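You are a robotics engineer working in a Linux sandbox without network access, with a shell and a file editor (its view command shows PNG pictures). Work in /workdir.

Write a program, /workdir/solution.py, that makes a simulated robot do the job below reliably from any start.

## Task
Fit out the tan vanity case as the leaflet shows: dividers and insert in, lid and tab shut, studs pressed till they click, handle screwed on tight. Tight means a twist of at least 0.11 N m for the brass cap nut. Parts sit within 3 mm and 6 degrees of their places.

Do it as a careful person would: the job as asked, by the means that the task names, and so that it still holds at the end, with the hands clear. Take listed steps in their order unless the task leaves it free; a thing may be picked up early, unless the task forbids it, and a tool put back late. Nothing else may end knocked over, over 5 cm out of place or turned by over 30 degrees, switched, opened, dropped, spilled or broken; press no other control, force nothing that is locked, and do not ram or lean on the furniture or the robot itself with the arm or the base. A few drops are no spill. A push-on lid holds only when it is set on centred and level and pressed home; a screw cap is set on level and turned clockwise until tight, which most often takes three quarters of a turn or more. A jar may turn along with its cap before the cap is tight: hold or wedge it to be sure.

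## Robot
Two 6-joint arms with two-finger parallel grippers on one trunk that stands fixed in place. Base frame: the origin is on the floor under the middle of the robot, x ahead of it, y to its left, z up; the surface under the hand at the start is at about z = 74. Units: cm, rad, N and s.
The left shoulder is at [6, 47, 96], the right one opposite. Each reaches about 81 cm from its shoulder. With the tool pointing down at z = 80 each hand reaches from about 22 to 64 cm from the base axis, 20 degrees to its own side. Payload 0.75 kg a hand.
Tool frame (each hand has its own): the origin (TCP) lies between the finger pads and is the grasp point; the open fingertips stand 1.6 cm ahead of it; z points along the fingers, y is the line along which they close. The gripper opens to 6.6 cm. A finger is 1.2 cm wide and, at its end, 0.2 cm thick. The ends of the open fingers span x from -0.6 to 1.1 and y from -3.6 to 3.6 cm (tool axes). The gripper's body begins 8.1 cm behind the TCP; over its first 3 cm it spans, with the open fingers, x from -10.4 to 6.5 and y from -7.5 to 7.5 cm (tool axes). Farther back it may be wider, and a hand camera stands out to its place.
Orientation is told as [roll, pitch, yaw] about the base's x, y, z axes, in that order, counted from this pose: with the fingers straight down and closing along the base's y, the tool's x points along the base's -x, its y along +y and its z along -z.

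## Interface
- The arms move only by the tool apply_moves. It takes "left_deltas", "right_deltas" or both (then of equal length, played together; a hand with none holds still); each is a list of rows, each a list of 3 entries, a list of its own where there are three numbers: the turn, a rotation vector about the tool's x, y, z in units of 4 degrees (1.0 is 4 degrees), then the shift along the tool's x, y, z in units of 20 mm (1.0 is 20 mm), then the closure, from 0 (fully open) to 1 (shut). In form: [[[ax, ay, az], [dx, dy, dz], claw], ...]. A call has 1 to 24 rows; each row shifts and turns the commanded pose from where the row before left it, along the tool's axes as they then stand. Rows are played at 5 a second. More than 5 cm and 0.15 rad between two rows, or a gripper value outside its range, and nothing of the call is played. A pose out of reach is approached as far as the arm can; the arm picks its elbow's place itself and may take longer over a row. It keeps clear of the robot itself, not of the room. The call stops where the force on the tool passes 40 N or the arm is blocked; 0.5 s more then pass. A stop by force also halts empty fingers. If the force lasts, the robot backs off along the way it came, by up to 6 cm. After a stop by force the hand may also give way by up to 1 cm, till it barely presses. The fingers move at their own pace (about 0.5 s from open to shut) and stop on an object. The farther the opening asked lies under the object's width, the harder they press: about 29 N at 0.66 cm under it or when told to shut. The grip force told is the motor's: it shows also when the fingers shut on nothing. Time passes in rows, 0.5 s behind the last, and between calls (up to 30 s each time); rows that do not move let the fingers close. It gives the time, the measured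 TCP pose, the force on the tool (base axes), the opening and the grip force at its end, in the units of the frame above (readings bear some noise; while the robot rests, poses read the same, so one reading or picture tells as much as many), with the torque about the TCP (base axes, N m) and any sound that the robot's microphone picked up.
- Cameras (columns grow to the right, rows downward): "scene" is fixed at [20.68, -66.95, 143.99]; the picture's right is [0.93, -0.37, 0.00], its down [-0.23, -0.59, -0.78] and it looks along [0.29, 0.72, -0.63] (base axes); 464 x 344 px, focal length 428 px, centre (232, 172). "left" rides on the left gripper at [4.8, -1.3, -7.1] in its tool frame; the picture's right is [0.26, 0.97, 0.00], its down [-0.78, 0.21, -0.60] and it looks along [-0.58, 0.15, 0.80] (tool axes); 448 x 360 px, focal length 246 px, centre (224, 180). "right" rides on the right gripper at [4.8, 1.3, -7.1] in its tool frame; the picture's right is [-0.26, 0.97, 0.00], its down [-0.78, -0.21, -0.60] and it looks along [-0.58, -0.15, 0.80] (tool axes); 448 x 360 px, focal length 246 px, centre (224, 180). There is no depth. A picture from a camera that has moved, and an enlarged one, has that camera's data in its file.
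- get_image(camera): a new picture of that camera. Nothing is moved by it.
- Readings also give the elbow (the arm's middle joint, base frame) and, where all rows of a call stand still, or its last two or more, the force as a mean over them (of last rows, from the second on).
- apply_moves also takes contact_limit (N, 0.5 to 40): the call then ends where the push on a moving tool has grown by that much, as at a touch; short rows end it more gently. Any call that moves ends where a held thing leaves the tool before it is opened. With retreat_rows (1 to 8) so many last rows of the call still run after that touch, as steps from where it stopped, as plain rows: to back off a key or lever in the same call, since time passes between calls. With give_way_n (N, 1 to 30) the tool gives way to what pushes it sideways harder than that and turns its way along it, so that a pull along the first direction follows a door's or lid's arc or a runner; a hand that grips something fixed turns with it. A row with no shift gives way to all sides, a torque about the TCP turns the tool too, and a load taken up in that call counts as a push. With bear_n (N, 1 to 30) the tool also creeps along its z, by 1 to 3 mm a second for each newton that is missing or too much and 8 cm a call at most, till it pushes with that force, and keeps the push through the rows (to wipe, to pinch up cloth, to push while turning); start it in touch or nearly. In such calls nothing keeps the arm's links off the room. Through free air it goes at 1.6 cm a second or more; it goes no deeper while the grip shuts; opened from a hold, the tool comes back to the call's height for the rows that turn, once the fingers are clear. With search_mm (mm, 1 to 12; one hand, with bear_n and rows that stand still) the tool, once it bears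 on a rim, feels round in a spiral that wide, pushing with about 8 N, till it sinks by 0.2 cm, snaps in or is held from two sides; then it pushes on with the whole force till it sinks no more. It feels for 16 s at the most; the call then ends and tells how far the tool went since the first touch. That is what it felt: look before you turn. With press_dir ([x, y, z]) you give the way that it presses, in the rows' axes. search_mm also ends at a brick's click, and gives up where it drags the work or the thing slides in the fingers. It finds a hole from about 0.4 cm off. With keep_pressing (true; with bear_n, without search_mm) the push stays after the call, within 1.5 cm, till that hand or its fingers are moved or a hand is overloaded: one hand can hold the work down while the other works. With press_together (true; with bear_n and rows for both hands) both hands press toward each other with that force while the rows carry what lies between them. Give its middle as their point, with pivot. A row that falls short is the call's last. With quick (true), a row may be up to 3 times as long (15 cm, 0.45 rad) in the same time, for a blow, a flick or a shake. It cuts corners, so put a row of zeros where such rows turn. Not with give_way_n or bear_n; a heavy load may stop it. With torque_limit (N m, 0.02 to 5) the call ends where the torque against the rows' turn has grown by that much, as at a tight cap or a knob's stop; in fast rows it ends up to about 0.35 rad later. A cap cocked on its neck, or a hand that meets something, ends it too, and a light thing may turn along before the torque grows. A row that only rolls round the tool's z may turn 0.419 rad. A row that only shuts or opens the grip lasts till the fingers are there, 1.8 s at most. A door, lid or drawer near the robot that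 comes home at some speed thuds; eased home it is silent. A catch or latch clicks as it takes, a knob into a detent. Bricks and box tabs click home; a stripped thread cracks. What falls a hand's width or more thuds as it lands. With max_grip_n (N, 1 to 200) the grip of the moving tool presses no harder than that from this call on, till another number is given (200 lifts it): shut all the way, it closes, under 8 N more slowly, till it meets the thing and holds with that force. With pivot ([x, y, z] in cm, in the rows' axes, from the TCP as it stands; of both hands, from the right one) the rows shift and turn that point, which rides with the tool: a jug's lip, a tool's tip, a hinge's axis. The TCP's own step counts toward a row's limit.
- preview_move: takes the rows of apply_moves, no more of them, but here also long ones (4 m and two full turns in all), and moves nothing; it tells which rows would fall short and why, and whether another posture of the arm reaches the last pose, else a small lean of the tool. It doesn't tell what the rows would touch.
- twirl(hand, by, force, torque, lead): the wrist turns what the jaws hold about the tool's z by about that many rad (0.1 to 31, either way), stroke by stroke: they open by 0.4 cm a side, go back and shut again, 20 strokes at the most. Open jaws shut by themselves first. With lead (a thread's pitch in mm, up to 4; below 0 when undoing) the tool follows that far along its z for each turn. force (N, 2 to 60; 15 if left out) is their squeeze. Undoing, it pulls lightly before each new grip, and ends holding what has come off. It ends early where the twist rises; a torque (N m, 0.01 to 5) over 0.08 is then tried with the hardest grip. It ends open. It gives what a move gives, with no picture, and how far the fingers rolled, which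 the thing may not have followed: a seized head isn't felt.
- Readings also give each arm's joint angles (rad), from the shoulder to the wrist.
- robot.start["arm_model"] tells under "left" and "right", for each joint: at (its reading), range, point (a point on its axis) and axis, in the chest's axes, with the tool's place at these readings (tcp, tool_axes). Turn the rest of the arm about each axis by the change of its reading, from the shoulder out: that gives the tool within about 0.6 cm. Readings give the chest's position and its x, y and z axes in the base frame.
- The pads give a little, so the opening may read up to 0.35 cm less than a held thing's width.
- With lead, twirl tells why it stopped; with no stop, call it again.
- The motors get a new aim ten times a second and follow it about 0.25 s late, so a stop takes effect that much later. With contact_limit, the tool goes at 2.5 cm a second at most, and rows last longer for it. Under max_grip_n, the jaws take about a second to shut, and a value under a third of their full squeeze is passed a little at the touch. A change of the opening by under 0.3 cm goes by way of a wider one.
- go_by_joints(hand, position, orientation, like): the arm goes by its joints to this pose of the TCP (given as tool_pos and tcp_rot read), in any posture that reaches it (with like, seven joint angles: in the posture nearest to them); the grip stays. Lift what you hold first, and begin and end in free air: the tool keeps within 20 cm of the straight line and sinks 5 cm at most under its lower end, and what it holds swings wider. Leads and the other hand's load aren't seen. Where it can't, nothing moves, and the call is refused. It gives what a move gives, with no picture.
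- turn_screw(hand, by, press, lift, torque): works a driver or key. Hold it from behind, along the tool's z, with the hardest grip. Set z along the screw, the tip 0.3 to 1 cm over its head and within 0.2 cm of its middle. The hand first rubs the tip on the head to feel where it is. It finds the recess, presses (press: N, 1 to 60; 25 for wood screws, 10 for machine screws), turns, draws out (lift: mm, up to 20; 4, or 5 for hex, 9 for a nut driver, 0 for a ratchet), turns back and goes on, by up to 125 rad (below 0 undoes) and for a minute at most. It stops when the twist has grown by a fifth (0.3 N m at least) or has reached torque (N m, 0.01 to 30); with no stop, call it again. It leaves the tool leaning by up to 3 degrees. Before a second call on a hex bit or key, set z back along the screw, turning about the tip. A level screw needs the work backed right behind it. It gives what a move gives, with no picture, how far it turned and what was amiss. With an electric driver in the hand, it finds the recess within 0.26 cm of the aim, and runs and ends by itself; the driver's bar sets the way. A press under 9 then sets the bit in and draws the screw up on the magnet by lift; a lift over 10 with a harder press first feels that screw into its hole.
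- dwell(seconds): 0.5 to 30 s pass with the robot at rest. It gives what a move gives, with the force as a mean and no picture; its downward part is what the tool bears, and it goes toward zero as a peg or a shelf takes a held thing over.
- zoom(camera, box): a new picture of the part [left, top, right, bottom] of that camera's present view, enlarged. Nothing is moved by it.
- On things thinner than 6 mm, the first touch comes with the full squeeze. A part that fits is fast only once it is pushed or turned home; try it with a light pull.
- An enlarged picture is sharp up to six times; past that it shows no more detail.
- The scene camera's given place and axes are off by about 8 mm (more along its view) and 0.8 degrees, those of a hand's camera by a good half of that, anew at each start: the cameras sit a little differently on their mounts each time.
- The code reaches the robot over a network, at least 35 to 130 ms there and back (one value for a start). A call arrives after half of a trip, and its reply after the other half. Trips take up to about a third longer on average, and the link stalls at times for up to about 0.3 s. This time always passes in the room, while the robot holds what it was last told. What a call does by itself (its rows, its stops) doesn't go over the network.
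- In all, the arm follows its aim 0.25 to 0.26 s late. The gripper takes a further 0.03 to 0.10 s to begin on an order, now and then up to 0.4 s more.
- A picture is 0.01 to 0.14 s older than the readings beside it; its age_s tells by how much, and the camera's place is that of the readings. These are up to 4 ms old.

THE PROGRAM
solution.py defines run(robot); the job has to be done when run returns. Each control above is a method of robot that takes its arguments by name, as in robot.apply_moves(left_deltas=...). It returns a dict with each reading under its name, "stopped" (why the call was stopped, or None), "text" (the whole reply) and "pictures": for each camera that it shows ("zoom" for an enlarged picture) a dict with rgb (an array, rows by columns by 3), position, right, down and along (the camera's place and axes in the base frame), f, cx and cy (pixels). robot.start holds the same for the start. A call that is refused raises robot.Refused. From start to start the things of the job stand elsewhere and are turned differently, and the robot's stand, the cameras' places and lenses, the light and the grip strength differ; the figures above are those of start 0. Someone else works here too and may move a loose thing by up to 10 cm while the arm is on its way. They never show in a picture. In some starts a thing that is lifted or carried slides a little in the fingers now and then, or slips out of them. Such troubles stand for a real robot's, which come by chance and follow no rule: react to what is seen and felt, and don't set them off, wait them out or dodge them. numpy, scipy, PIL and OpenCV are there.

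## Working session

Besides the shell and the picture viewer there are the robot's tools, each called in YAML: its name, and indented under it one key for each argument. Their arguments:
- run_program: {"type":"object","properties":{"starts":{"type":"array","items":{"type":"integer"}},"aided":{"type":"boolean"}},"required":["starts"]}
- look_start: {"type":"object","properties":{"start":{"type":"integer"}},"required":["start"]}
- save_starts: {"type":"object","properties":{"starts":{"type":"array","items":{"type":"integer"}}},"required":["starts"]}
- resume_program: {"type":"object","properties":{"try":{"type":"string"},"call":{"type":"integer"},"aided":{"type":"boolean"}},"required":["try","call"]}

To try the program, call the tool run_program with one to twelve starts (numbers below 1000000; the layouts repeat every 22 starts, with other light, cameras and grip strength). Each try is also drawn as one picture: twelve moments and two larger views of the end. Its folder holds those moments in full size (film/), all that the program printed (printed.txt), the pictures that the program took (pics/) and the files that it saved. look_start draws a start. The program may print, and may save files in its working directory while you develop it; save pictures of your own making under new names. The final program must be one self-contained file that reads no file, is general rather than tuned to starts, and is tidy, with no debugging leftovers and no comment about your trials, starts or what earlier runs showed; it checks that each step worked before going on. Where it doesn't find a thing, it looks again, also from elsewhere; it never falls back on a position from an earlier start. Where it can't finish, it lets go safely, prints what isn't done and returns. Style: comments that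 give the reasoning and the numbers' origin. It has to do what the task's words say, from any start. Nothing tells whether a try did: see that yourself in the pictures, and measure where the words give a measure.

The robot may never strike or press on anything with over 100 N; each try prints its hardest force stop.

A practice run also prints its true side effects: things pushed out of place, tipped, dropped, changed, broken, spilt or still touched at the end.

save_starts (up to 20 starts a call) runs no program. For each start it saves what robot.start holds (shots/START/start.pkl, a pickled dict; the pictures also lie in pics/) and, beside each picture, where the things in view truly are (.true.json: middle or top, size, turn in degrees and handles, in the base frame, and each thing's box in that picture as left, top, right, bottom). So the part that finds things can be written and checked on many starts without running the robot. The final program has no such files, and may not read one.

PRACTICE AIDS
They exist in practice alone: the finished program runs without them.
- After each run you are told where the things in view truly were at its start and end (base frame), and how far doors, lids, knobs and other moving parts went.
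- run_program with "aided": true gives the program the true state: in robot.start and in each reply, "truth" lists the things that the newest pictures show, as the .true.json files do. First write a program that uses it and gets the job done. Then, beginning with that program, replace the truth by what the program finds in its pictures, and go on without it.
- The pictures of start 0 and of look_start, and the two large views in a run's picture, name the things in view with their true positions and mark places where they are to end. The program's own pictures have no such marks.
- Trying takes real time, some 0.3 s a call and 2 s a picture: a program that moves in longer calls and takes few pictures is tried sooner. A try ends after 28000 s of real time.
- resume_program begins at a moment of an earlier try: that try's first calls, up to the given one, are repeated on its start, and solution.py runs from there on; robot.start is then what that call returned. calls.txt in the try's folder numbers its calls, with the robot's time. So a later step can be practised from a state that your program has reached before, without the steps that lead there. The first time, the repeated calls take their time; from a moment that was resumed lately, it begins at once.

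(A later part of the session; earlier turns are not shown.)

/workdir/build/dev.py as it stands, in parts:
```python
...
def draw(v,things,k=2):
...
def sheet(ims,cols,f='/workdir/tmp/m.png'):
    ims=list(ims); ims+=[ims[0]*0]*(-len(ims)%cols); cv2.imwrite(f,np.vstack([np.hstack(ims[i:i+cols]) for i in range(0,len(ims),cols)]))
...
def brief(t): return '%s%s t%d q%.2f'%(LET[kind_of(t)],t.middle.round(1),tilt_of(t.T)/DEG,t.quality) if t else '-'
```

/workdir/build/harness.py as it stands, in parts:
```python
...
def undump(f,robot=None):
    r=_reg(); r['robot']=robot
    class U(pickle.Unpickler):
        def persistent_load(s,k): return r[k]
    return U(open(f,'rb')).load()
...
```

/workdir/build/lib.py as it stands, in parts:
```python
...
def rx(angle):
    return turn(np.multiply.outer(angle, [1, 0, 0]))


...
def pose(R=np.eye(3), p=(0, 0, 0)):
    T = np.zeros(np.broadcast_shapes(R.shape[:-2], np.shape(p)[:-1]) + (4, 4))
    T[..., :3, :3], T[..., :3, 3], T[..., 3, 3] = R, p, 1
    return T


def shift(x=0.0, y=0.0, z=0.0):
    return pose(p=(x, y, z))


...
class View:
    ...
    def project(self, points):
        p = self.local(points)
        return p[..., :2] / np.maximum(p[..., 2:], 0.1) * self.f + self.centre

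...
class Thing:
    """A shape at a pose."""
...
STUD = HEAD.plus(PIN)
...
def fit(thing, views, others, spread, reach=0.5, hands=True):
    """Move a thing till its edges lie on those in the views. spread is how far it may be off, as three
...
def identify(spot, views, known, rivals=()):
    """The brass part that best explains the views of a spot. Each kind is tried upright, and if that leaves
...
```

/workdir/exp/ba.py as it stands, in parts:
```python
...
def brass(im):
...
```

```bash
cd /workdir/build; export OMP_NUM_THREADS=1 OPENBLAS_NUM_THREADS=1; python - <<'E'
from dev import *
D=undump('/workdir/tmp/brass.pkl'); out=[]; ims=[]
for e in D:
    t=e['true']
    if len(e['views'])<2 or not t or 'stud' not in t['name']: continue
    N=[]; lib.note=lambda *a:N.append(a[1:])
    p=identify(e['c'],e['views'],e['known']); u=Thing(STUD,shift(*e['c']-STUD.middle)); [fit(u,e['views'],e['known'],[.3]*3+[.03]*3,r) for r in(.6,)]; q=fit(u,e['views'],e['known'],[.2]*3+[.03]*3,.3)
    if N:
        b=max(N,key=lambda n:n[0]+n[1]); out.append(((t.get('tilt') or 0)>10,round(b[0],2),round(b[1]-q,2),int(b[2]),e['tag']))
    if e['tag'] in('029.10#864','029.10#883'):
        f=Thing(STUD,u.T@pose(rx(np.pi),[0,0,1.96])); print(fit(f,e['views'],e['known'],[.2]*3+[.1]*3,.3),brief(f),brief(u))
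        for v in e['views']:
            c=(v.project(f.middle)*4).astype(int); ims+=[draw(v,[x],4)[c[1]-170:c[1]+170,c[0]-170:c[0]+170] for x in (u,f)]
print([(float(o[1]),float(o[2]),o[3]) for o in sorted(out) if not o[0] and o[1]>.17]); print([(float(o[1]),float(o[2]),o[3]) for o in sorted(out) if o[0]]); sheet(ims,4)
E
```

```text
0.6321616391357645 S[32.1 34.9 74.9] t178 q0.00 S[32.1 34.9 74.6] t0 q0.00
0.6143645524422552 S[32.8 35.  75. ] t179 q0.00 S[32.8 35.  74.7] t0 q0.00
[(0.18, -0.12, 178), (0.18, -0.1, 178), (0.18, -0.09, 179), (0.18, -0.08, 178), (0.19, -0.12, 178), (0.19, -0.11, 178), (0.2, -0.09, 178), (0.21, -0.11, 178), (0.21, -0.1, 176), (0.21, -0.1, 178), (0.21, -0.1, 178), (0.21, -0.08, 178), (0.22, -0.1, 178), (0.22, 0.23, 177), (0.23, -0.12, 178), (0.24, -0.07, 164), (0.25, -0.12, 177), (0.27, -0.12, 178), (0.27, -0.11, 177), (0.28, -0.12, 177), (0.28, -0.1, 177), (0.3, -0.1, 178), (0.3, -0.09, 177), (0.32, -0.1, 177), (0.35, -0.23, 106), (0.4, -0.17, 178)]
[(0.38, -0.07, 179), (0.41, 0.12, 89), (0.42, 0.09, 162), (0.42, 0.11, 163), (0.46, -0.06, 178), (0.46, 0.12, 89), (0.46, 0.19, 90), (0.46, 0.21, 90), (0.48, 0.11, 163), (0.48, 0.19, 90), (0.52, 0.12, 87), (0.54, 0.2, 90), (0.54, 0.22, 90), (0.57, 0.24, 90), (0.61, 0.24, 55)]
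```

View /workdir/tmp/m.png

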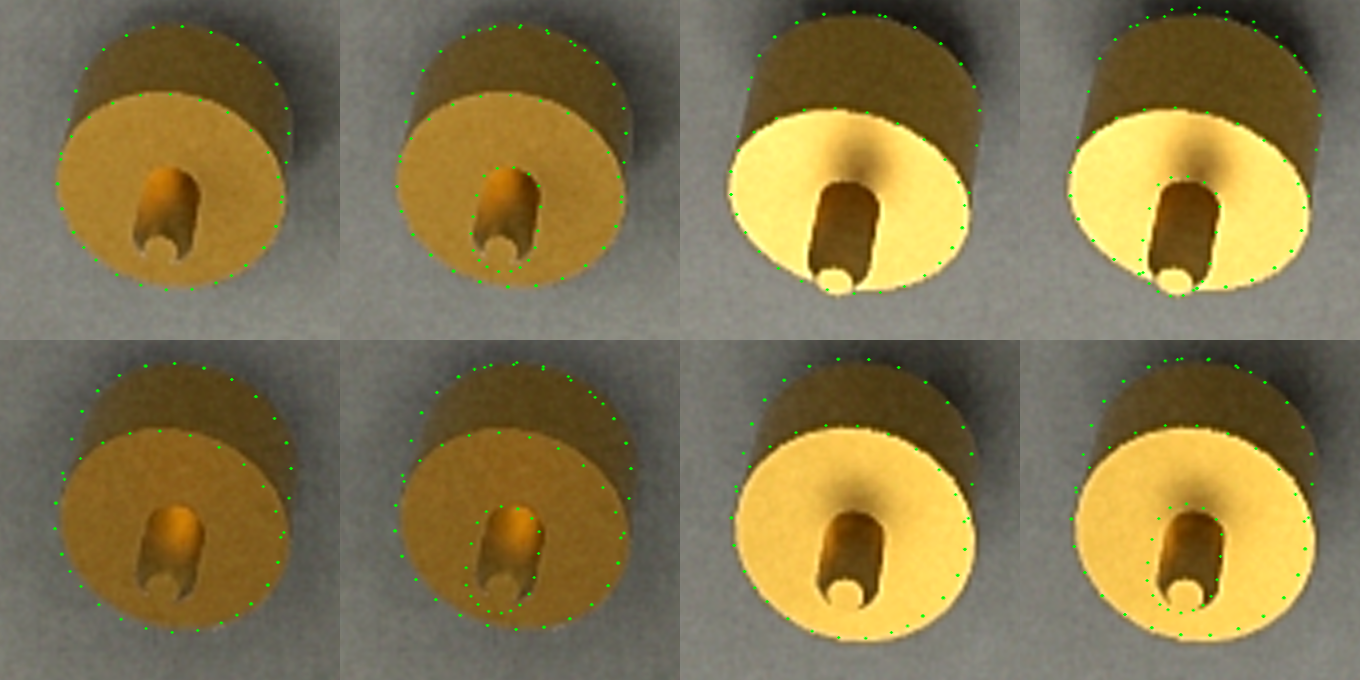

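```bash
cd /workdir; wc -l src/*; cat src/00_head* src/45_kit*
```

```text
    89 src/00_head.py
   285 src/10_arm.py
    58 src/20_view.py
   108 src/30_calib.py
   152 src/40_shapes.py
    73 src/45_kit.py
   133 src/50_fit.py
   154 src/55_find.py
   192 src/60_bench.py
   214 src/65_sight.py
   200 src/70_hands.py
   273 src/75_case.py
   328 src/80_job.py
  2259 total
"""Fit out the vanity case: dividers, insert, lid, tab, studs, collars, handle and cap nuts.

Units are cm, rad and N. A pose is a 4 x 4 matrix in the base frame.
"""
import itertools
from functools import partial

import cv2
import numpy as np
from scipy import linalg, ndimage
from scipy.spatial import ConvexHull
from scipy.spatial.transform import Rotation

TABLE = 74.0                          # height of the work surface, as the task gives it
DOWN = np.diag([-1.0, 1.0, -1.0])     # tool axes with the fingers straight down
UP = np.array([0.0, 0.0, 1.0])
DEG = np.pi / 180


class Setback(Exception):
    """A step did not work out; it may be tried again after a fresh look."""


# ---------------------------------------------------------------- geometry

def turn(vector):
    """Rotation matrices for any stack of rotation vectors."""
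    vector = np.array(vector, float)
    return Rotation.from_rotvec(vector.reshape(-1, 3)).as_matrix().reshape(vector.shape + (3,))


def turn_vector(R):
    return Rotation.from_matrix(R.reshape(-1, 3, 3)).as_rotvec().reshape(R.shape[:-1])


def rx(angle):
    return turn(np.multiply.outer(angle, [1, 0, 0]))


def ry(angle):
    return turn(np.multiply.outer(angle, [0, 1, 0]))


def rz(angle):
    return turn(np.multiply.outer(angle, [0, 0, 1]))


def pose(R=np.eye(3), p=(0, 0, 0)):
    T = np.zeros(np.broadcast_shapes(R.shape[:-2], np.shape(p)[:-1]) + (4, 4))
    T[..., :3, :3], T[..., :3, 3], T[..., 3, 3] = R, p, 1
    return T


def shift(x=0.0, y=0.0, z=0.0):
    return pose(p=(x, y, z))


def moved(T, points):
    """Points (n x 3) carried by a pose or by each of a stack of poses."""
    return np.asarray(points, float) @ np.swapaxes(T[..., :3, :3], -1, -2) + T[..., None, :3, 3]


def twist(x):
    """The pose for six small numbers: a shift and a rotation vector."""
    return pose(turn(x[..., 3:]), x[..., :3])


def gap_between(A, B):
    """The shift and the turn, in base axes, that lead from pose A to pose B."""
    return np.concatenate([(B - A)[..., :3, 3], turn_vector(B[..., :3, :3] @ A[:3, :3].T)], -1)


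def tilt_of(T):
    return np.arccos(np.clip(T[..., 2, 2], -1, 1))


def yaw_of(T):
    return np.arctan2(T[1, 0], T[0, 0])


def norm(v):
    return np.linalg.norm(v, axis=-1)


def unit(v):
    return v / np.maximum(norm(v), 1e-9)[..., None]


inv = np.linalg.inv


# The kit, as measured in enlarged pictures. Each part's origin is the middle of its underside, and x runs
# along it. The case's hinge is on its +y side.
RIM, LID_TOP, POST_TOP = 7.8, 9.2, 11.2
HOLES = [(x, y) for x in (-7.5, 7.5) for y in (-4.1, 4.1)]
POSTS = [(-6.0, 0.0), (6.0, 0.0)]
HINGE, TAB_HINGE = shift(0, 5.625, RIM), shift(0, -5.74, 8.81)
LID_OPEN, TAB_OPEN = 101.7 * DEG, 85 * DEG
BODY = Shape(tray(8.95, 5.47, (0, 7.9), 0.5, 0.5, TAN, 0.24) + [block((-8.26, 8.26), (-4.75, 4.75), (0.5, 0.53), CREAM)]
             + [block((-8.31, 8.31), (s * 4.94, s * 4.97), (0.84, 7.57), CREAM) for s in (-1, 1)]
             + [block((s * 8.42, s * 8.45), (-4.85, 4.85), (0.84, 7.57), CREAM) for s in (-1, 1)])
BARE_LID = Shape([block((-8.97, 8.97), (-5.52, 5.52), (RIM, LID_TOP), TAN, 0.1),
                  block((-6.8, 6.8), (-3.55, 3.55), (RIM - 0.03, RIM), CREAM)], [(SEAM, frame(8.5, 5.0, LID_TOP))])
POST = Shape([turned([(0.3, LID_TOP), (0.3, POST_TOP - 0.15), (0.2, POST_TOP)], BRASS, sides=16)])
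LID = BARE_LID.plus(POST, shift(*POSTS[0])).plus(POST, shift(*POSTS[1]))
TAB = Shape([Piece([(x, y, z) for y in (-5.9, -5.58) for x, z in
                    [(-1.46, 8.85), (1.46, 8.85), *ring(1.46, 0, 0, 6.06, 12)[6:, :2]]], WINE)])
LONG = Shape([block((s * 0.26, s * 8.4), (-0.2, 0.2), (0, 4.4), WINE) for s in (-1, 1)]
             + [block((-0.3, 0.3), (-0.2, 0.2), (0, 2.15), WINE)])
SHORT = Shape([block((s * 0.26, s * 4.9), (-0.2, 0.2), (0, 4.4), WINE) for s in (-1, 1)]
              + [block((-0.3, 0.3), (-0.2, 0.2), (2.25, 4.4), WINE)])
INSERT = Shape(tray(8.3, 4.8, (0, 2.2), 0.4, 0.4, CREAM, 0.15)
               + [block((-0.66, 0.66), (-4.45, 4.45), (0.3, 2.6), WINE, 0.15)])
ARCH = [(-5.0, 0.22), (-4.3, 0.22), (-2.57, 2.65), (2.57, 2.65), (4.3, 0.22), (5.0, 0.22)]   # the strap's core
STRAP = [(y * s, z * t) for y, z in ((0.76, 0.06), (0.4, 0.22)) for s in (-1, 1) for t in (-1, 1)]
HANDLE = Shape([turned([(1.29, 0), (1.29, 0.38)], WINE, *at) for at in POSTS]
               + [Piece([(x, y, z + up) for x, z in ends for y, up in STRAP], WINE) for ends in zip(ARCH, ARCH[1:])],
               [(CREASE, ring(0.375, 0.38, *at, sides=8)) for at in POSTS])
COLLAR = Shape([turned([(1.4, 0), (1.4, 0.7)], BRASS, sides=32)],
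               [(CREASE, ring(radius, z)) for radius in (0.37, 1.4) for z in (0, 0.7)])
NUT = Shape([turned([(0.88, 0)] + dome(0.88, 1.3, 2.0), BRASS)], [(CREASE, ring(0.88, 0))])
HEAD = Shape([turned([(0.69, 0.6)] + dome(0.69, 1.36, 1.68), BRASS)], [(CREASE, ring(0.69, z)) for z in (0.6, 1.36)])
PIN = Shape([turned([(0.15, 0), (0.2, 0.1), (0.205, 0.3), (0.2, 0.6)], BRASS, sides=12)])
STUD = HEAD.plus(PIN)
BRASSES = [STUD, NUT, COLLAR]
NAMES = {LONG: "long divider", SHORT: "short divider", INSERT: "insert", STUD: "stud", COLLAR: "collar",
         HANDLE: "handle", NUT: "cap nut"}
# A divider with its seat in the stand, which hides all but its upper 3 cm.
SEAT = Shape([block((-5, 5), (-1.4, 1.4), (-0.6, 0), WOOD)]
             + [block((-3.5, 3.5), (s * 0.25, s * 0.75), (0, 1.4), WOOD) for s in (-1, 1)])
STOOD = {divider: Shape(divider.pieces + SEAT.pieces, core=Shape([block((-end, end), (-0.2, 0.2), (1.4, 4.4), WINE)]))
         for divider, end in ((LONG, 8.4), (SHORT, 4.9))}
# A finger's end in the fingertips' frame, on the +y side and shut.
FINGER = [(x, y, z) for xs, ys, z in (((-0.52, 0.52), (0, 0.13), 0), ((-2.8, 2.3), (0.65, 3.0), -6.6),
                                      ((-2.8, 2.3), (0.65, 3.4), -9)) for x in xs for y in ys]
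FINGERS = [Shape([Piece(np.multiply(FINGER, [1, s, 1]), DARK)]) for s in (1, -1)]


def hinged(hinge, angle):
    return hinge @ pose(rx(-angle)) @ inv(hinge)


def case_shape(lid, tab):
    return BODY.plus(LID.plus(TAB, hinged(TAB_HINGE, tab)), hinged(HINGE, lid))


OPEN, AJAR, SHUT = case_shape(LID_OPEN, TAB_OPEN), case_shape(0, TAB_OPEN), case_shape(0, 0)
TABLESS = BODY.plus(LID)
BULK = Shape([block((-9, 9), (-5.5, 5.5), (0, LID_TOP), TAN)])        # plain stand-ins for quick tests of clearance
OPEN_BULK = Shape([block((-9, 9), (-5.5, 5.5), (0, RIM), TAN)]).plus(
    LID.plus(TAB, hinged(TAB_HINGE, TAB_OPEN)), hinged(HINGE, LID_OPEN))
CASE_FLOOR = np.mgrid[-9:9.1:1.5, -5.5:5.6:1.375, 0:1].reshape(3, -1).T
NAMES[OPEN] = "case"


def fingers_at(T, gap):
    return [Thing(finger, T @ shift(y=s * gap / 2)) for finger, s in zip(FINGERS, (1, -1))]


def fingers_in(view):
    """The two fingers of the hand whose camera took a view."""
    return fingers_at(view.camera @ inv(view.arm.mount) @ view.arm.fingers, view.gap)
```

```bash
cd /workdir; cat src/55_find*
```

```text
# ---------------------------------------------------------------- finding things

ROOM = np.array([[16, -58, TABLE - 1], [78, 66, TABLE + 25]])     # the part of the table that the arms can reach


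class Votes:
    """A grid over a box of space that tells how much each cell looks like something in the views that
    show it. judge(view, colours, expected) gives each pixel's likeness and the weight of its vote;
    expected is the material of the known thing that the pixel should show."""

    def __init__(self, views, known, box, cell, judge):
        self.low, self.cell = box[0], cell
        self.places = np.stack(np.meshgrid(*[np.arange(a, b, cell) for a, b in box.T], indexing="ij"), -1)
        flat = self.places.reshape(len(self.places), -1, 3).astype(np.float32)
        total, count = np.zeros((2,) + flat.shape[:2], np.float32)
        for view in views:
            coarse = np.mgrid[1.5:view.size[0]:4, 1.5:view.size[1]:4].T
            depth, expected = [
                np.kron(values.reshape(coarse.shape[:2]), np.ones((4, 4)))[:view.size[1], :view.size[0]] for values in
                cast(view.camera[:3, 3], view.rays(coarse).reshape(-1, 3), known + fingers_in(view))[:2]]
            like, weight = judge(view.rgb / view.arm.white, expected)
            local = cv2.transform(flat, inv(view.camera)[:3])
            pixels = local[..., :2] / np.maximum(local[..., 2:], 0.1) * view.f + view.centre.astype(np.float32)
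            seen = cv2.remap(np.dstack([like, weight, np.minimum(depth, 999)]).astype(np.float32), pixels, None,
                             cv2.INTER_NEAREST)
            weight = seen[..., 1] * (np.einsum("...i,...i", local, local) < seen[..., 2] ** 2) * (local[..., 2] > 3)
            total, count = total + weight * seen[..., 0], count + weight
        self.share, self.count = [values.reshape(self.places.shape[:3]) for values in (total / (count + 0.5), count)]

    def at(self, points):
        return ndimage.map_coordinates(self.share, np.moveaxis(points - self.low, -1, 0) / self.cell, order=1)


def votes_for(shape, views, known, box, cell):
    """Votes for a shape's materials. Pixels that a known thing of such a material explains don't vote."""
    wanted = list({piece.material for piece in shape.core.pieces} - {DARK})

    def judge(colours, expected):
        explained = cv2.dilate(np.isin(expected, wanted).astype(np.uint8), np.ones((5, 5)))
        return materials(colours)[..., wanted].max(2), 1 - explained

    return Votes(views, known, box, cell, judge)


def guesses(shape, votes, tilt, count):
    """Up to count distinct poses, with scores, at which a shape is well voted for and the space round it
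    is not. It lies tipped by tilt about its length, or anyhow if that is None. The search is by
    evolution: the better of many random poses are kept and varied by ever smaller steps."""
    chance = np.random.default_rng(0)
    solid, halo = shape.layer(-0.3, 0, 60), shape.layer(1.2 * votes.cell, 2 * votes.cell + 0.05 * shape.radius, 60)

    def score(T):
        return votes.at(moved(T, solid)).mean(-1) - 0.7 * votes.at(moved(T, halo)).mean(-1)

    number = int(500 * shape.radius)
    odds = votes.share.ravel().astype(float) ** 6 + 1e-12
    if shape.radius < 2:              # small parts may touch, so each is searched for from the middle of its own box
        odds *= norm(votes.places - votes.places.mean((0, 1, 2))).ravel() < 0.8
    seeds = chance.choice(votes.places.reshape(-1, 3), number, p=odds / odds.sum())
    R = (Rotation.random(number, 0).as_matrix() if tilt is None else rz(chance.uniform(0, 7, number)) @ rx(tilt))
    T = pose(R, seeds) @ pose(p=-chance.choice(solid, number))
    freedom = np.r_[1, 1, 1, np.array([tilt is None, tilt is None, 1]) * 1.5 / shape.radius] * votes.cell
    scores = score(T)
    for keep, step in zip(np.geomspace(number / 10, 12, 14).astype(int), np.geomspace(2, 0.15, 14)):
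        T = T[np.argsort(-scores)[:keep], None]
        change = chance.normal(size=(keep, 12, 6)) * np.linspace(0, step, 12)[:, None] * freedom
        middle = pose(p=moved(T, [shape.middle])[..., 0, :])
        T = middle @ twist(change) @ inv(middle) @ T
        scores = score(T)
        T, scores = T[np.arange(keep), scores.argmax(1)], scores.max(1)
    found = []
    for k in np.argsort(-scores):
        if all(shape.distance(moved(inv(other) @ T[k], shape.corners)).max() > 1.5 * votes.cell for _, other in found):
            found.append((scores[k], T[k]))
    return found[:count]


def best_views(views, place, known, count=10):
    """The views that show a place largest, with nothing in front of it."""
    def shows(view):
        sight = place - view.camera[:3, 3]
        return (view.holds(view.project(place), 10) and view.local(place)[2] > 3
                and cast(view.camera[:3, 3], unit(sight[None]), known + fingers_in(view))[0][0] > norm(sight) - 1)

    return sorted(filter(shows, views), key=lambda view: view.local(place)[2] / view.f)[:count]


def find(shapes, views, known, box, tilts=(0, np.pi / 2, np.pi, None)):
    """The thing of one of these shapes that best explains what the views show in a box, or None."""
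    cell = 0.2 if shapes[0].radius < 2 else 0.5 if shapes[0].radius < 11 else 0.8
    votes, best, top = votes_for(shapes[0], views, known, box, cell), None, 0

    def refine(thing, count, reach):
        lean = 0.02 if tilt_of(thing.T) < 0.1 else 0.15
        shown = best_views(views, thing.middle, known, count) if len(views) > count else views
        thing.quality = fit(thing, shown, known, [reach] * 3 + [lean, lean, 0.15], reach)
        return thing.quality

    for tilt, shape in itertools.product(tilts, shapes):
        if tilt != 0 and best and best.quality > 0.62:
            break
        for score, T in guesses(shape.core, votes, tilt, 3):
            if score > 0.12 and score / 2 + 0.75 > top:
                thing = Thing(shape, T)
                merit = refine(thing, 4, 2 * cell) + score / 2 - 0.05 * (tilt != 0)      # in doubt, it stands upright
                if merit > top:
                    best, top = thing, merit
    return best if best and refine(best, 10, 1.5 * cell) > 0.22 else None


def brass_spots(views, known, box):
    """Places where something small and brassy lies, the likeliest first."""
    votes = votes_for(STUD, views, known, box, 0.5)
    blob = ndimage.gaussian_filter(votes.share, 0.8) - 0.7 * ndimage.gaussian_filter(votes.share, 3.0)
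    peaks = (blob == ndimage.maximum_filter(blob, 5)) & (blob > 0.15)
    return votes.places[peaks][np.argsort(-blob[peaks])]


def identify(spot, views, known, rivals=()):
    """The brass part that best explains the views of a spot. Each kind is tried upright, and if that leaves
    doubt, tipped in all directions."""
    def trial(shape, R):
        part, lean = Thing(shape, pose(R, spot - R @ shape.pieces[0].middle)), 0.03 if R[2, 2] > 0.99 else 0.25
        part.quality = fit(part, views[:4], known, [0.4 * shape.radius] * 3 + [lean, lean, 0.01], 0.7 * shape.radius)
        return part

    def merit(part):
        upright = tilt_of(part.T) < 0.1
        part.quality = fit(part, views, known, [0.2] * 3 + [0.03 if upright else 0.15] * 2 + [0.01], 0.3)
        # Nothing sinks into the table, except a stud's pin.
        part.quality -= max(TABLE - 0.15 - moved(part.T, part.shape.pieces[0].corners)[:, 2].min(), 0) / 2
        if part.shape is STUD and not upright:          # its head looks much the same any way up; the pin tells
            pin = fit(Thing(PIN, part.T), views, known + [Thing(HEAD, part.T)], [0.04] * 6, 0.12)
            note("pin", pin, part.quality, tilt_of(part.T) / DEG)
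            return part.quality + 0.4 * (pin - 0.3)
        return part.quality + 0.03 * upright

    best = max([trial(shape, np.eye(3)) for shape in BRASSES] + list(rivals), key=merit)
    if best.quality > 0.1 and (best.quality < 0.55 or best.shape is STUD):
        tips = [(STUD, 90, 8), (STUD, 165, 3), (STUD, 180, 1), (NUT, 90, 8), (NUT, 180, 1), (COLLAR, 35, 6), (COLLAR, 80, 5)]
        parts = [trial(shape, rz(2 * np.pi * k / count) @ rx(tilt * DEG)) for shape, tilt, count in tips
                 for k in range(count) if best.quality < 0.55 or shape is STUD]
        best = max([best] + sorted(parts, key=lambda part: -part.quality)[:5], key=merit)
    return best


def around(place, half):
    return place + np.outer([-1, 1], half * np.ones(3))


def inside(place, box):
    return ((place > box[0]) & (place < box[1])).all()
```

```bash
cd /workdir; cat src/65_sight*
```

```text
# ---------------------------------------------------------------- keeping track of things

# Where the left hand takes its first pictures: x, y, heading, pitch and roll. They cover its half of the
# table from all sides and work every joint, which the calibration needs. The right hand mirrors them.
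TOUR = [(30, 30, -20, 0, 0), (28, 38, 20, 10, 0), (40, 45, -30, 15, 10), (48, 42, -100, 10, 0), (50, 32, -140, 15, 0),
        (50, 20, -90, 5, 20), (47, 15, -160, 0, 0), (40, 15, -120, 10, 0), (36, 22, -70, 20, -15), (22, 25, -30, 10, 0),
        (22, 10, 0, 10, -10), (30, 8, -50, 0, 0), (44, 14, -20, 10, -25), (40, 0, 80, 10, -20), (30, -2, 50, 0, -10),
        (25, 0, 20, 15, 0), (34, 18, 60, 15, 0), (30, 40, 0, 0, 0)]
ALOFT = TABLE + 28                    # fingertips this high clear the open lid's tab by 5 cm
LOW_ROOM = np.c_[ROOM[:, :2], [TABLE - 1, TABLE + 7]]
SEEN = 0.35                           # a thing that is there shows over half of its edges, a wrong guess a fifth
STILL = [0.3, 0.3, 0.08, 0.003, 0.003, 0.03]        # spread of a thing that stands on the table


def tour_stops(arm):
    s = np.sign(arm.shoulder[1])
    x, y, heading, pitch, roll = np.transpose(TOUR)
    R = rz(s * heading * DEG) @ ry(pitch * DEG) @ rx(s * roll * DEG) @ DOWN
    stops = arm.solve(pose(R, np.c_[x, s * y, np.full(len(x), ALOFT)]))
    return stops[~np.isnan(stops[:, 0])]


def kind_of(thing):
    return next((divider for divider, stood in STOOD.items() if thing.shape is stood), thing.shape)


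class Watcher:
    """Finds the things of the job and keeps track of them."""

    def __init__(self, robot):
        self.arms = self.left, self.right = Arm(robot, "left"), Arm(robot, "right")
        self.bench, self.case, self.spots = Bench(), None, None
        self.fitted = {}              # the parts that are in place, with their poses in the case
        self.placed = None            # a part and its seat, from when it is let go there till it is found to sit
        self.foreign = []             # brassy things that a close look showed not to be of the kit
        self.missed = {}              # for each kind of part, where one was last lost from sight

    def use(self, arm):
        """Only one arm works at a time; the other waits where its tour ends."""
        idle = self.right if arm is self.left else self.left
        rest = tour_stops(idle)[-1]
        if abs(idle.q - rest).max() > 0.15:
            idle.follow(self.bench.route(idle, rest))
        return arm

    def tour(self):
        """Pictures of the whole table, from above all that stands on it."""
        views = []
        for arm in self.arms:
            rise = max(ALOFT - arm.tip()[2, 3], 0) / arm.reach(arm.q)
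            arm.follow(np.array([arm.q + rise * LIFT, tour_stops(arm)[-1]]))
        for arm in self.arms[::-1]:
            arm.opening = arm.opening if arm.load else WIDEST
            for q in tour_stops(arm):
                arm.follow(q[None])
                views.append(snap(arm))
        return views

    def survey(self):
        views = self.tour()
        for arm in self.arms:
            arm.white = table_colour([view for view in views if view.arm is arm])
        self.spots = calibrate(self.arms, views)
        self.take_stock(views)

    def take_stock(self, views):
        things = self.bench.things = []
        for shape in (OPEN, INSERT, STOOD[LONG], HANDLE, STOOD[SHORT]):
            things += filter(None, [find([shape], views, things, ROOM if shape is OPEN else LOW_ROOM, (0,))])
        if not things or things[0].shape is not OPEN:
            raise Setback("the case was not found")
        self.case = things[0]
        self.level(views)
        self.bench.chart(views, self.spots)
        self.count_brass(views, LOW_ROOM)
        self.level(views)
        self.bench.chart(views, self.spots)

    def level(self, views):
        """Pictures alone can't tell the height and tilt of the whole scene. What stands upright on the
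        table, on the stand's 6 mm base or on the 1 cm board does; the arms' footings are set by that."""
        sure = [thing for thing in self.bench.things if thing.quality > 0.5 and tilt_of(thing.T) < 0.1] + [self.case]
        feet = np.array([moved(thing.T, [thing.shape.corners.min(0) * UP])[0] for thing in sure]) - TABLE * UP
        middle, plane = feet.mean(0) * [1, 1, 0] + TABLE * UP, np.zeros(3)
        A = np.c_[np.ones(len(feet)), feet[:, 1] - middle[1], middle[0] - feet[:, 0]]
        brass = np.array([thing.shape in BRASSES for thing in sure])
        miss, weight = feet[:, 2], 1.0 * ~brass
        for _ in range(5):
            plane += np.linalg.solve(A.T @ (A * weight[:, None]) + np.diag([0.01, 30, 30]), A.T @ (weight * miss))
            miss = feet[:, 2] - A @ plane
            miss -= brass & (miss > 0.5)
            weight = 1 / (1 + (miss / 0.1) ** 2) ** 2
        note("level", plane * [1, 1e3, 1e3], miss)
        fix = shift(*middle) @ twist(-np.r_[0, 0, plane, 0]) @ shift(*-middle)
        self.spots = moved(fix, self.spots)
        for arm in self.arms:
            arm.base = fix @ arm.base
        for view in views:
            view.camera = fix @ view.camera
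        for thing in self.bench.things:
            thing.T = fix @ thing.T
        self.put_case(self.case.T)

    def loose(self, *kinds):
        return [thing for thing in self.bench.others(*self.fitted, *self.foreign) if kind_of(thing) in kinds]

    def count_brass(self, views, box):
        """List anew the loose brass parts within a box."""
        self.bench.things = self.bench.others(*[part for part in self.loose(*BRASSES) if inside(part.middle, box)
                                                and best_views(views, part.middle, self.bench.others(part))])
        things, tried = self.bench.things, []
        for _ in range(2):            # of two parts that touch, the second shows once the first is known
            for spot in brass_spots(views, things, box):
                # A part rests on something. What is brassy within tall clutter is a picture on a leaflet.
                free = min(thing.distance(spot[None])[0] for thing in things)
                resting = min(free, spot[2] - TABLE - 1) < 1.8 and self.bench.height(spot[None]) < 6
                if resting and free > 0.2 and len(tried) < 14 and all(norm(spot - old) > 1.2 for old in tried):
                    tried.append(spot)
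                    part = find(BRASSES, best_views(views, spot, things), things, around(spot, 2.4))
                    if part and part.quality > 0.3 and all(t.distance(part.middle[None]) > 0.2 for t in things):
                        things.append(part)

    def put_case(self, T):
        """Note where the case is. It stands level, and takes along what is fitted."""
        self.case.T = pose(rz(yaw_of(T)), [*T[:2, 3], np.clip(T[2, 3], TABLE - 0.2, TABLE + 0.2)])
        for part, seat in self.fitted.items():
            part.T = self.case.T @ seat

    def case_shows(self, views, spread=STILL, reach=0.6):
        """Correct the case's pose by some views, unless it is not where it was."""
        before = self.case.T
        quality = fit(self.case, views, self.bench.things, spread, reach)
        note("case", round(quality, 2), gap_between(before, self.case.T) * [10, 10, 10, 57, 57, 57], self.case)
        self.put_case(self.case.T if quality > SEEN else before)
        return quality > SEEN

    def wider_looks(self, place):
        """Views in which to search for something that is gone from a place: first nearby, then all over."""
        place = np.r_[place[:2], TABLE + 2]
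        arm = self.left if self.left.load else self.nearer(place)
        yield (self.bench.inspect(self.use(arm), Thing(INSERT, shift(*place)), 4, 60),
               np.c_[around(place, 24)[:, :2], ROOM[:, 2]])
        if not self.left.load:
            yield self.tour(), ROOM

    def nearer(self, place):
        """The left arm, which does the fitting, unless the place is beyond its easy reach."""
        spans = [norm((place - arm.shoulder)[:2]) for arm in self.arms]
        return self.left if spans[0] < max(62, spans[1]) else self.right

    def find_case(self):
        views = self.bench.inspect(self.use(self.left), self.case)
        if self.case_shows(views):
            return views
        for views, box in self.wider_looks(self.case.middle):
            found = find([self.case.shape], views, self.bench.others(self.case, *self.fitted), box, (0,))
            if found:
                self.put_case(found.T)
                views = self.bench.inspect(self.use(self.left), self.case)
                if self.case_shows(views):
                    return views
        raise Setback("the case was not found again")

    def confirm(self, part):
        """Look closely at a loose part. Returns it as it is now, or None if no such part is there."""
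        kind, place, others = kind_of(part), part.middle, self.bench.others(part)
        views = self.bench.inspect(self.use(self.nearer(place)), part)
        lean = 0.03 if tilt_of(part.T) < 0.1 else 0.15
        part.quality = fit(part, views, others, [0.3, 0.3, 0.2, lean, lean, 0.05], 0.6)
        note("confirm", round(part.quality, 2), part)
        if kind in BRASSES and (part.quality < 0.55 or lean > 0.1):
            self.count_brass(views, around(place, 3.0))
            there = [other for other in self.loose(*BRASSES) if norm(other.middle - place) < 3]
            note("there", [round(other.quality, 2) for other in there], *there)
            self.foreign += [other for other in there if other.quality < SEEN]
            part = next((other for other in there if other.shape is kind and other.quality > SEEN), None)
        elif part.quality < SEEN:
            self.bench.things, part = others, None
        if part is None:
            self.missed[kind] = place
        return part

    def search(self, kind, views, box):
        box = np.minimum(box, [999, 999, TABLE + 15])
        if kind in BRASSES:
            self.count_brass(views, box)
        else:
            shapes = [kind, STOOD[kind]] if kind in STOOD else [kind]
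            self.bench.things += filter(None, [find(shapes, views, self.bench.things, box)])

    def locate(self, kind):
        """A loose part of a kind, freshly measured."""
        def merit(part):
            # One that strayed onto the case is in the way. One that has given trouble waits, as does one that
            # seems to lie on its side: other brass things pass for that most easily.
            astray = part.middle[2] > TABLE + 4 and self.case.distance(part.middle[None])[0] < 2.5
            return (min(part.quality, 0.55) - 0.002 * norm(part.middle - self.left.shoulder) + 0.5 * astray
                    - 0.1 * part.troubles - 0.15 * (0.3 < tilt_of(part.T) < 2.8))

        looks = None
        for _ in range(8):
            if self.loose(kind):
                part = self.confirm(max(self.loose(kind), key=merit))
                if part:
                    return part
            else:
                looks = looks or self.wider_looks(self.missed.get(kind, self.case.middle))
                look = next(looks, None)
                if look is None:
                    break
                self.search(kind, *look)
        raise Setback("no loose %s was found" % NAMES[kind])
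```

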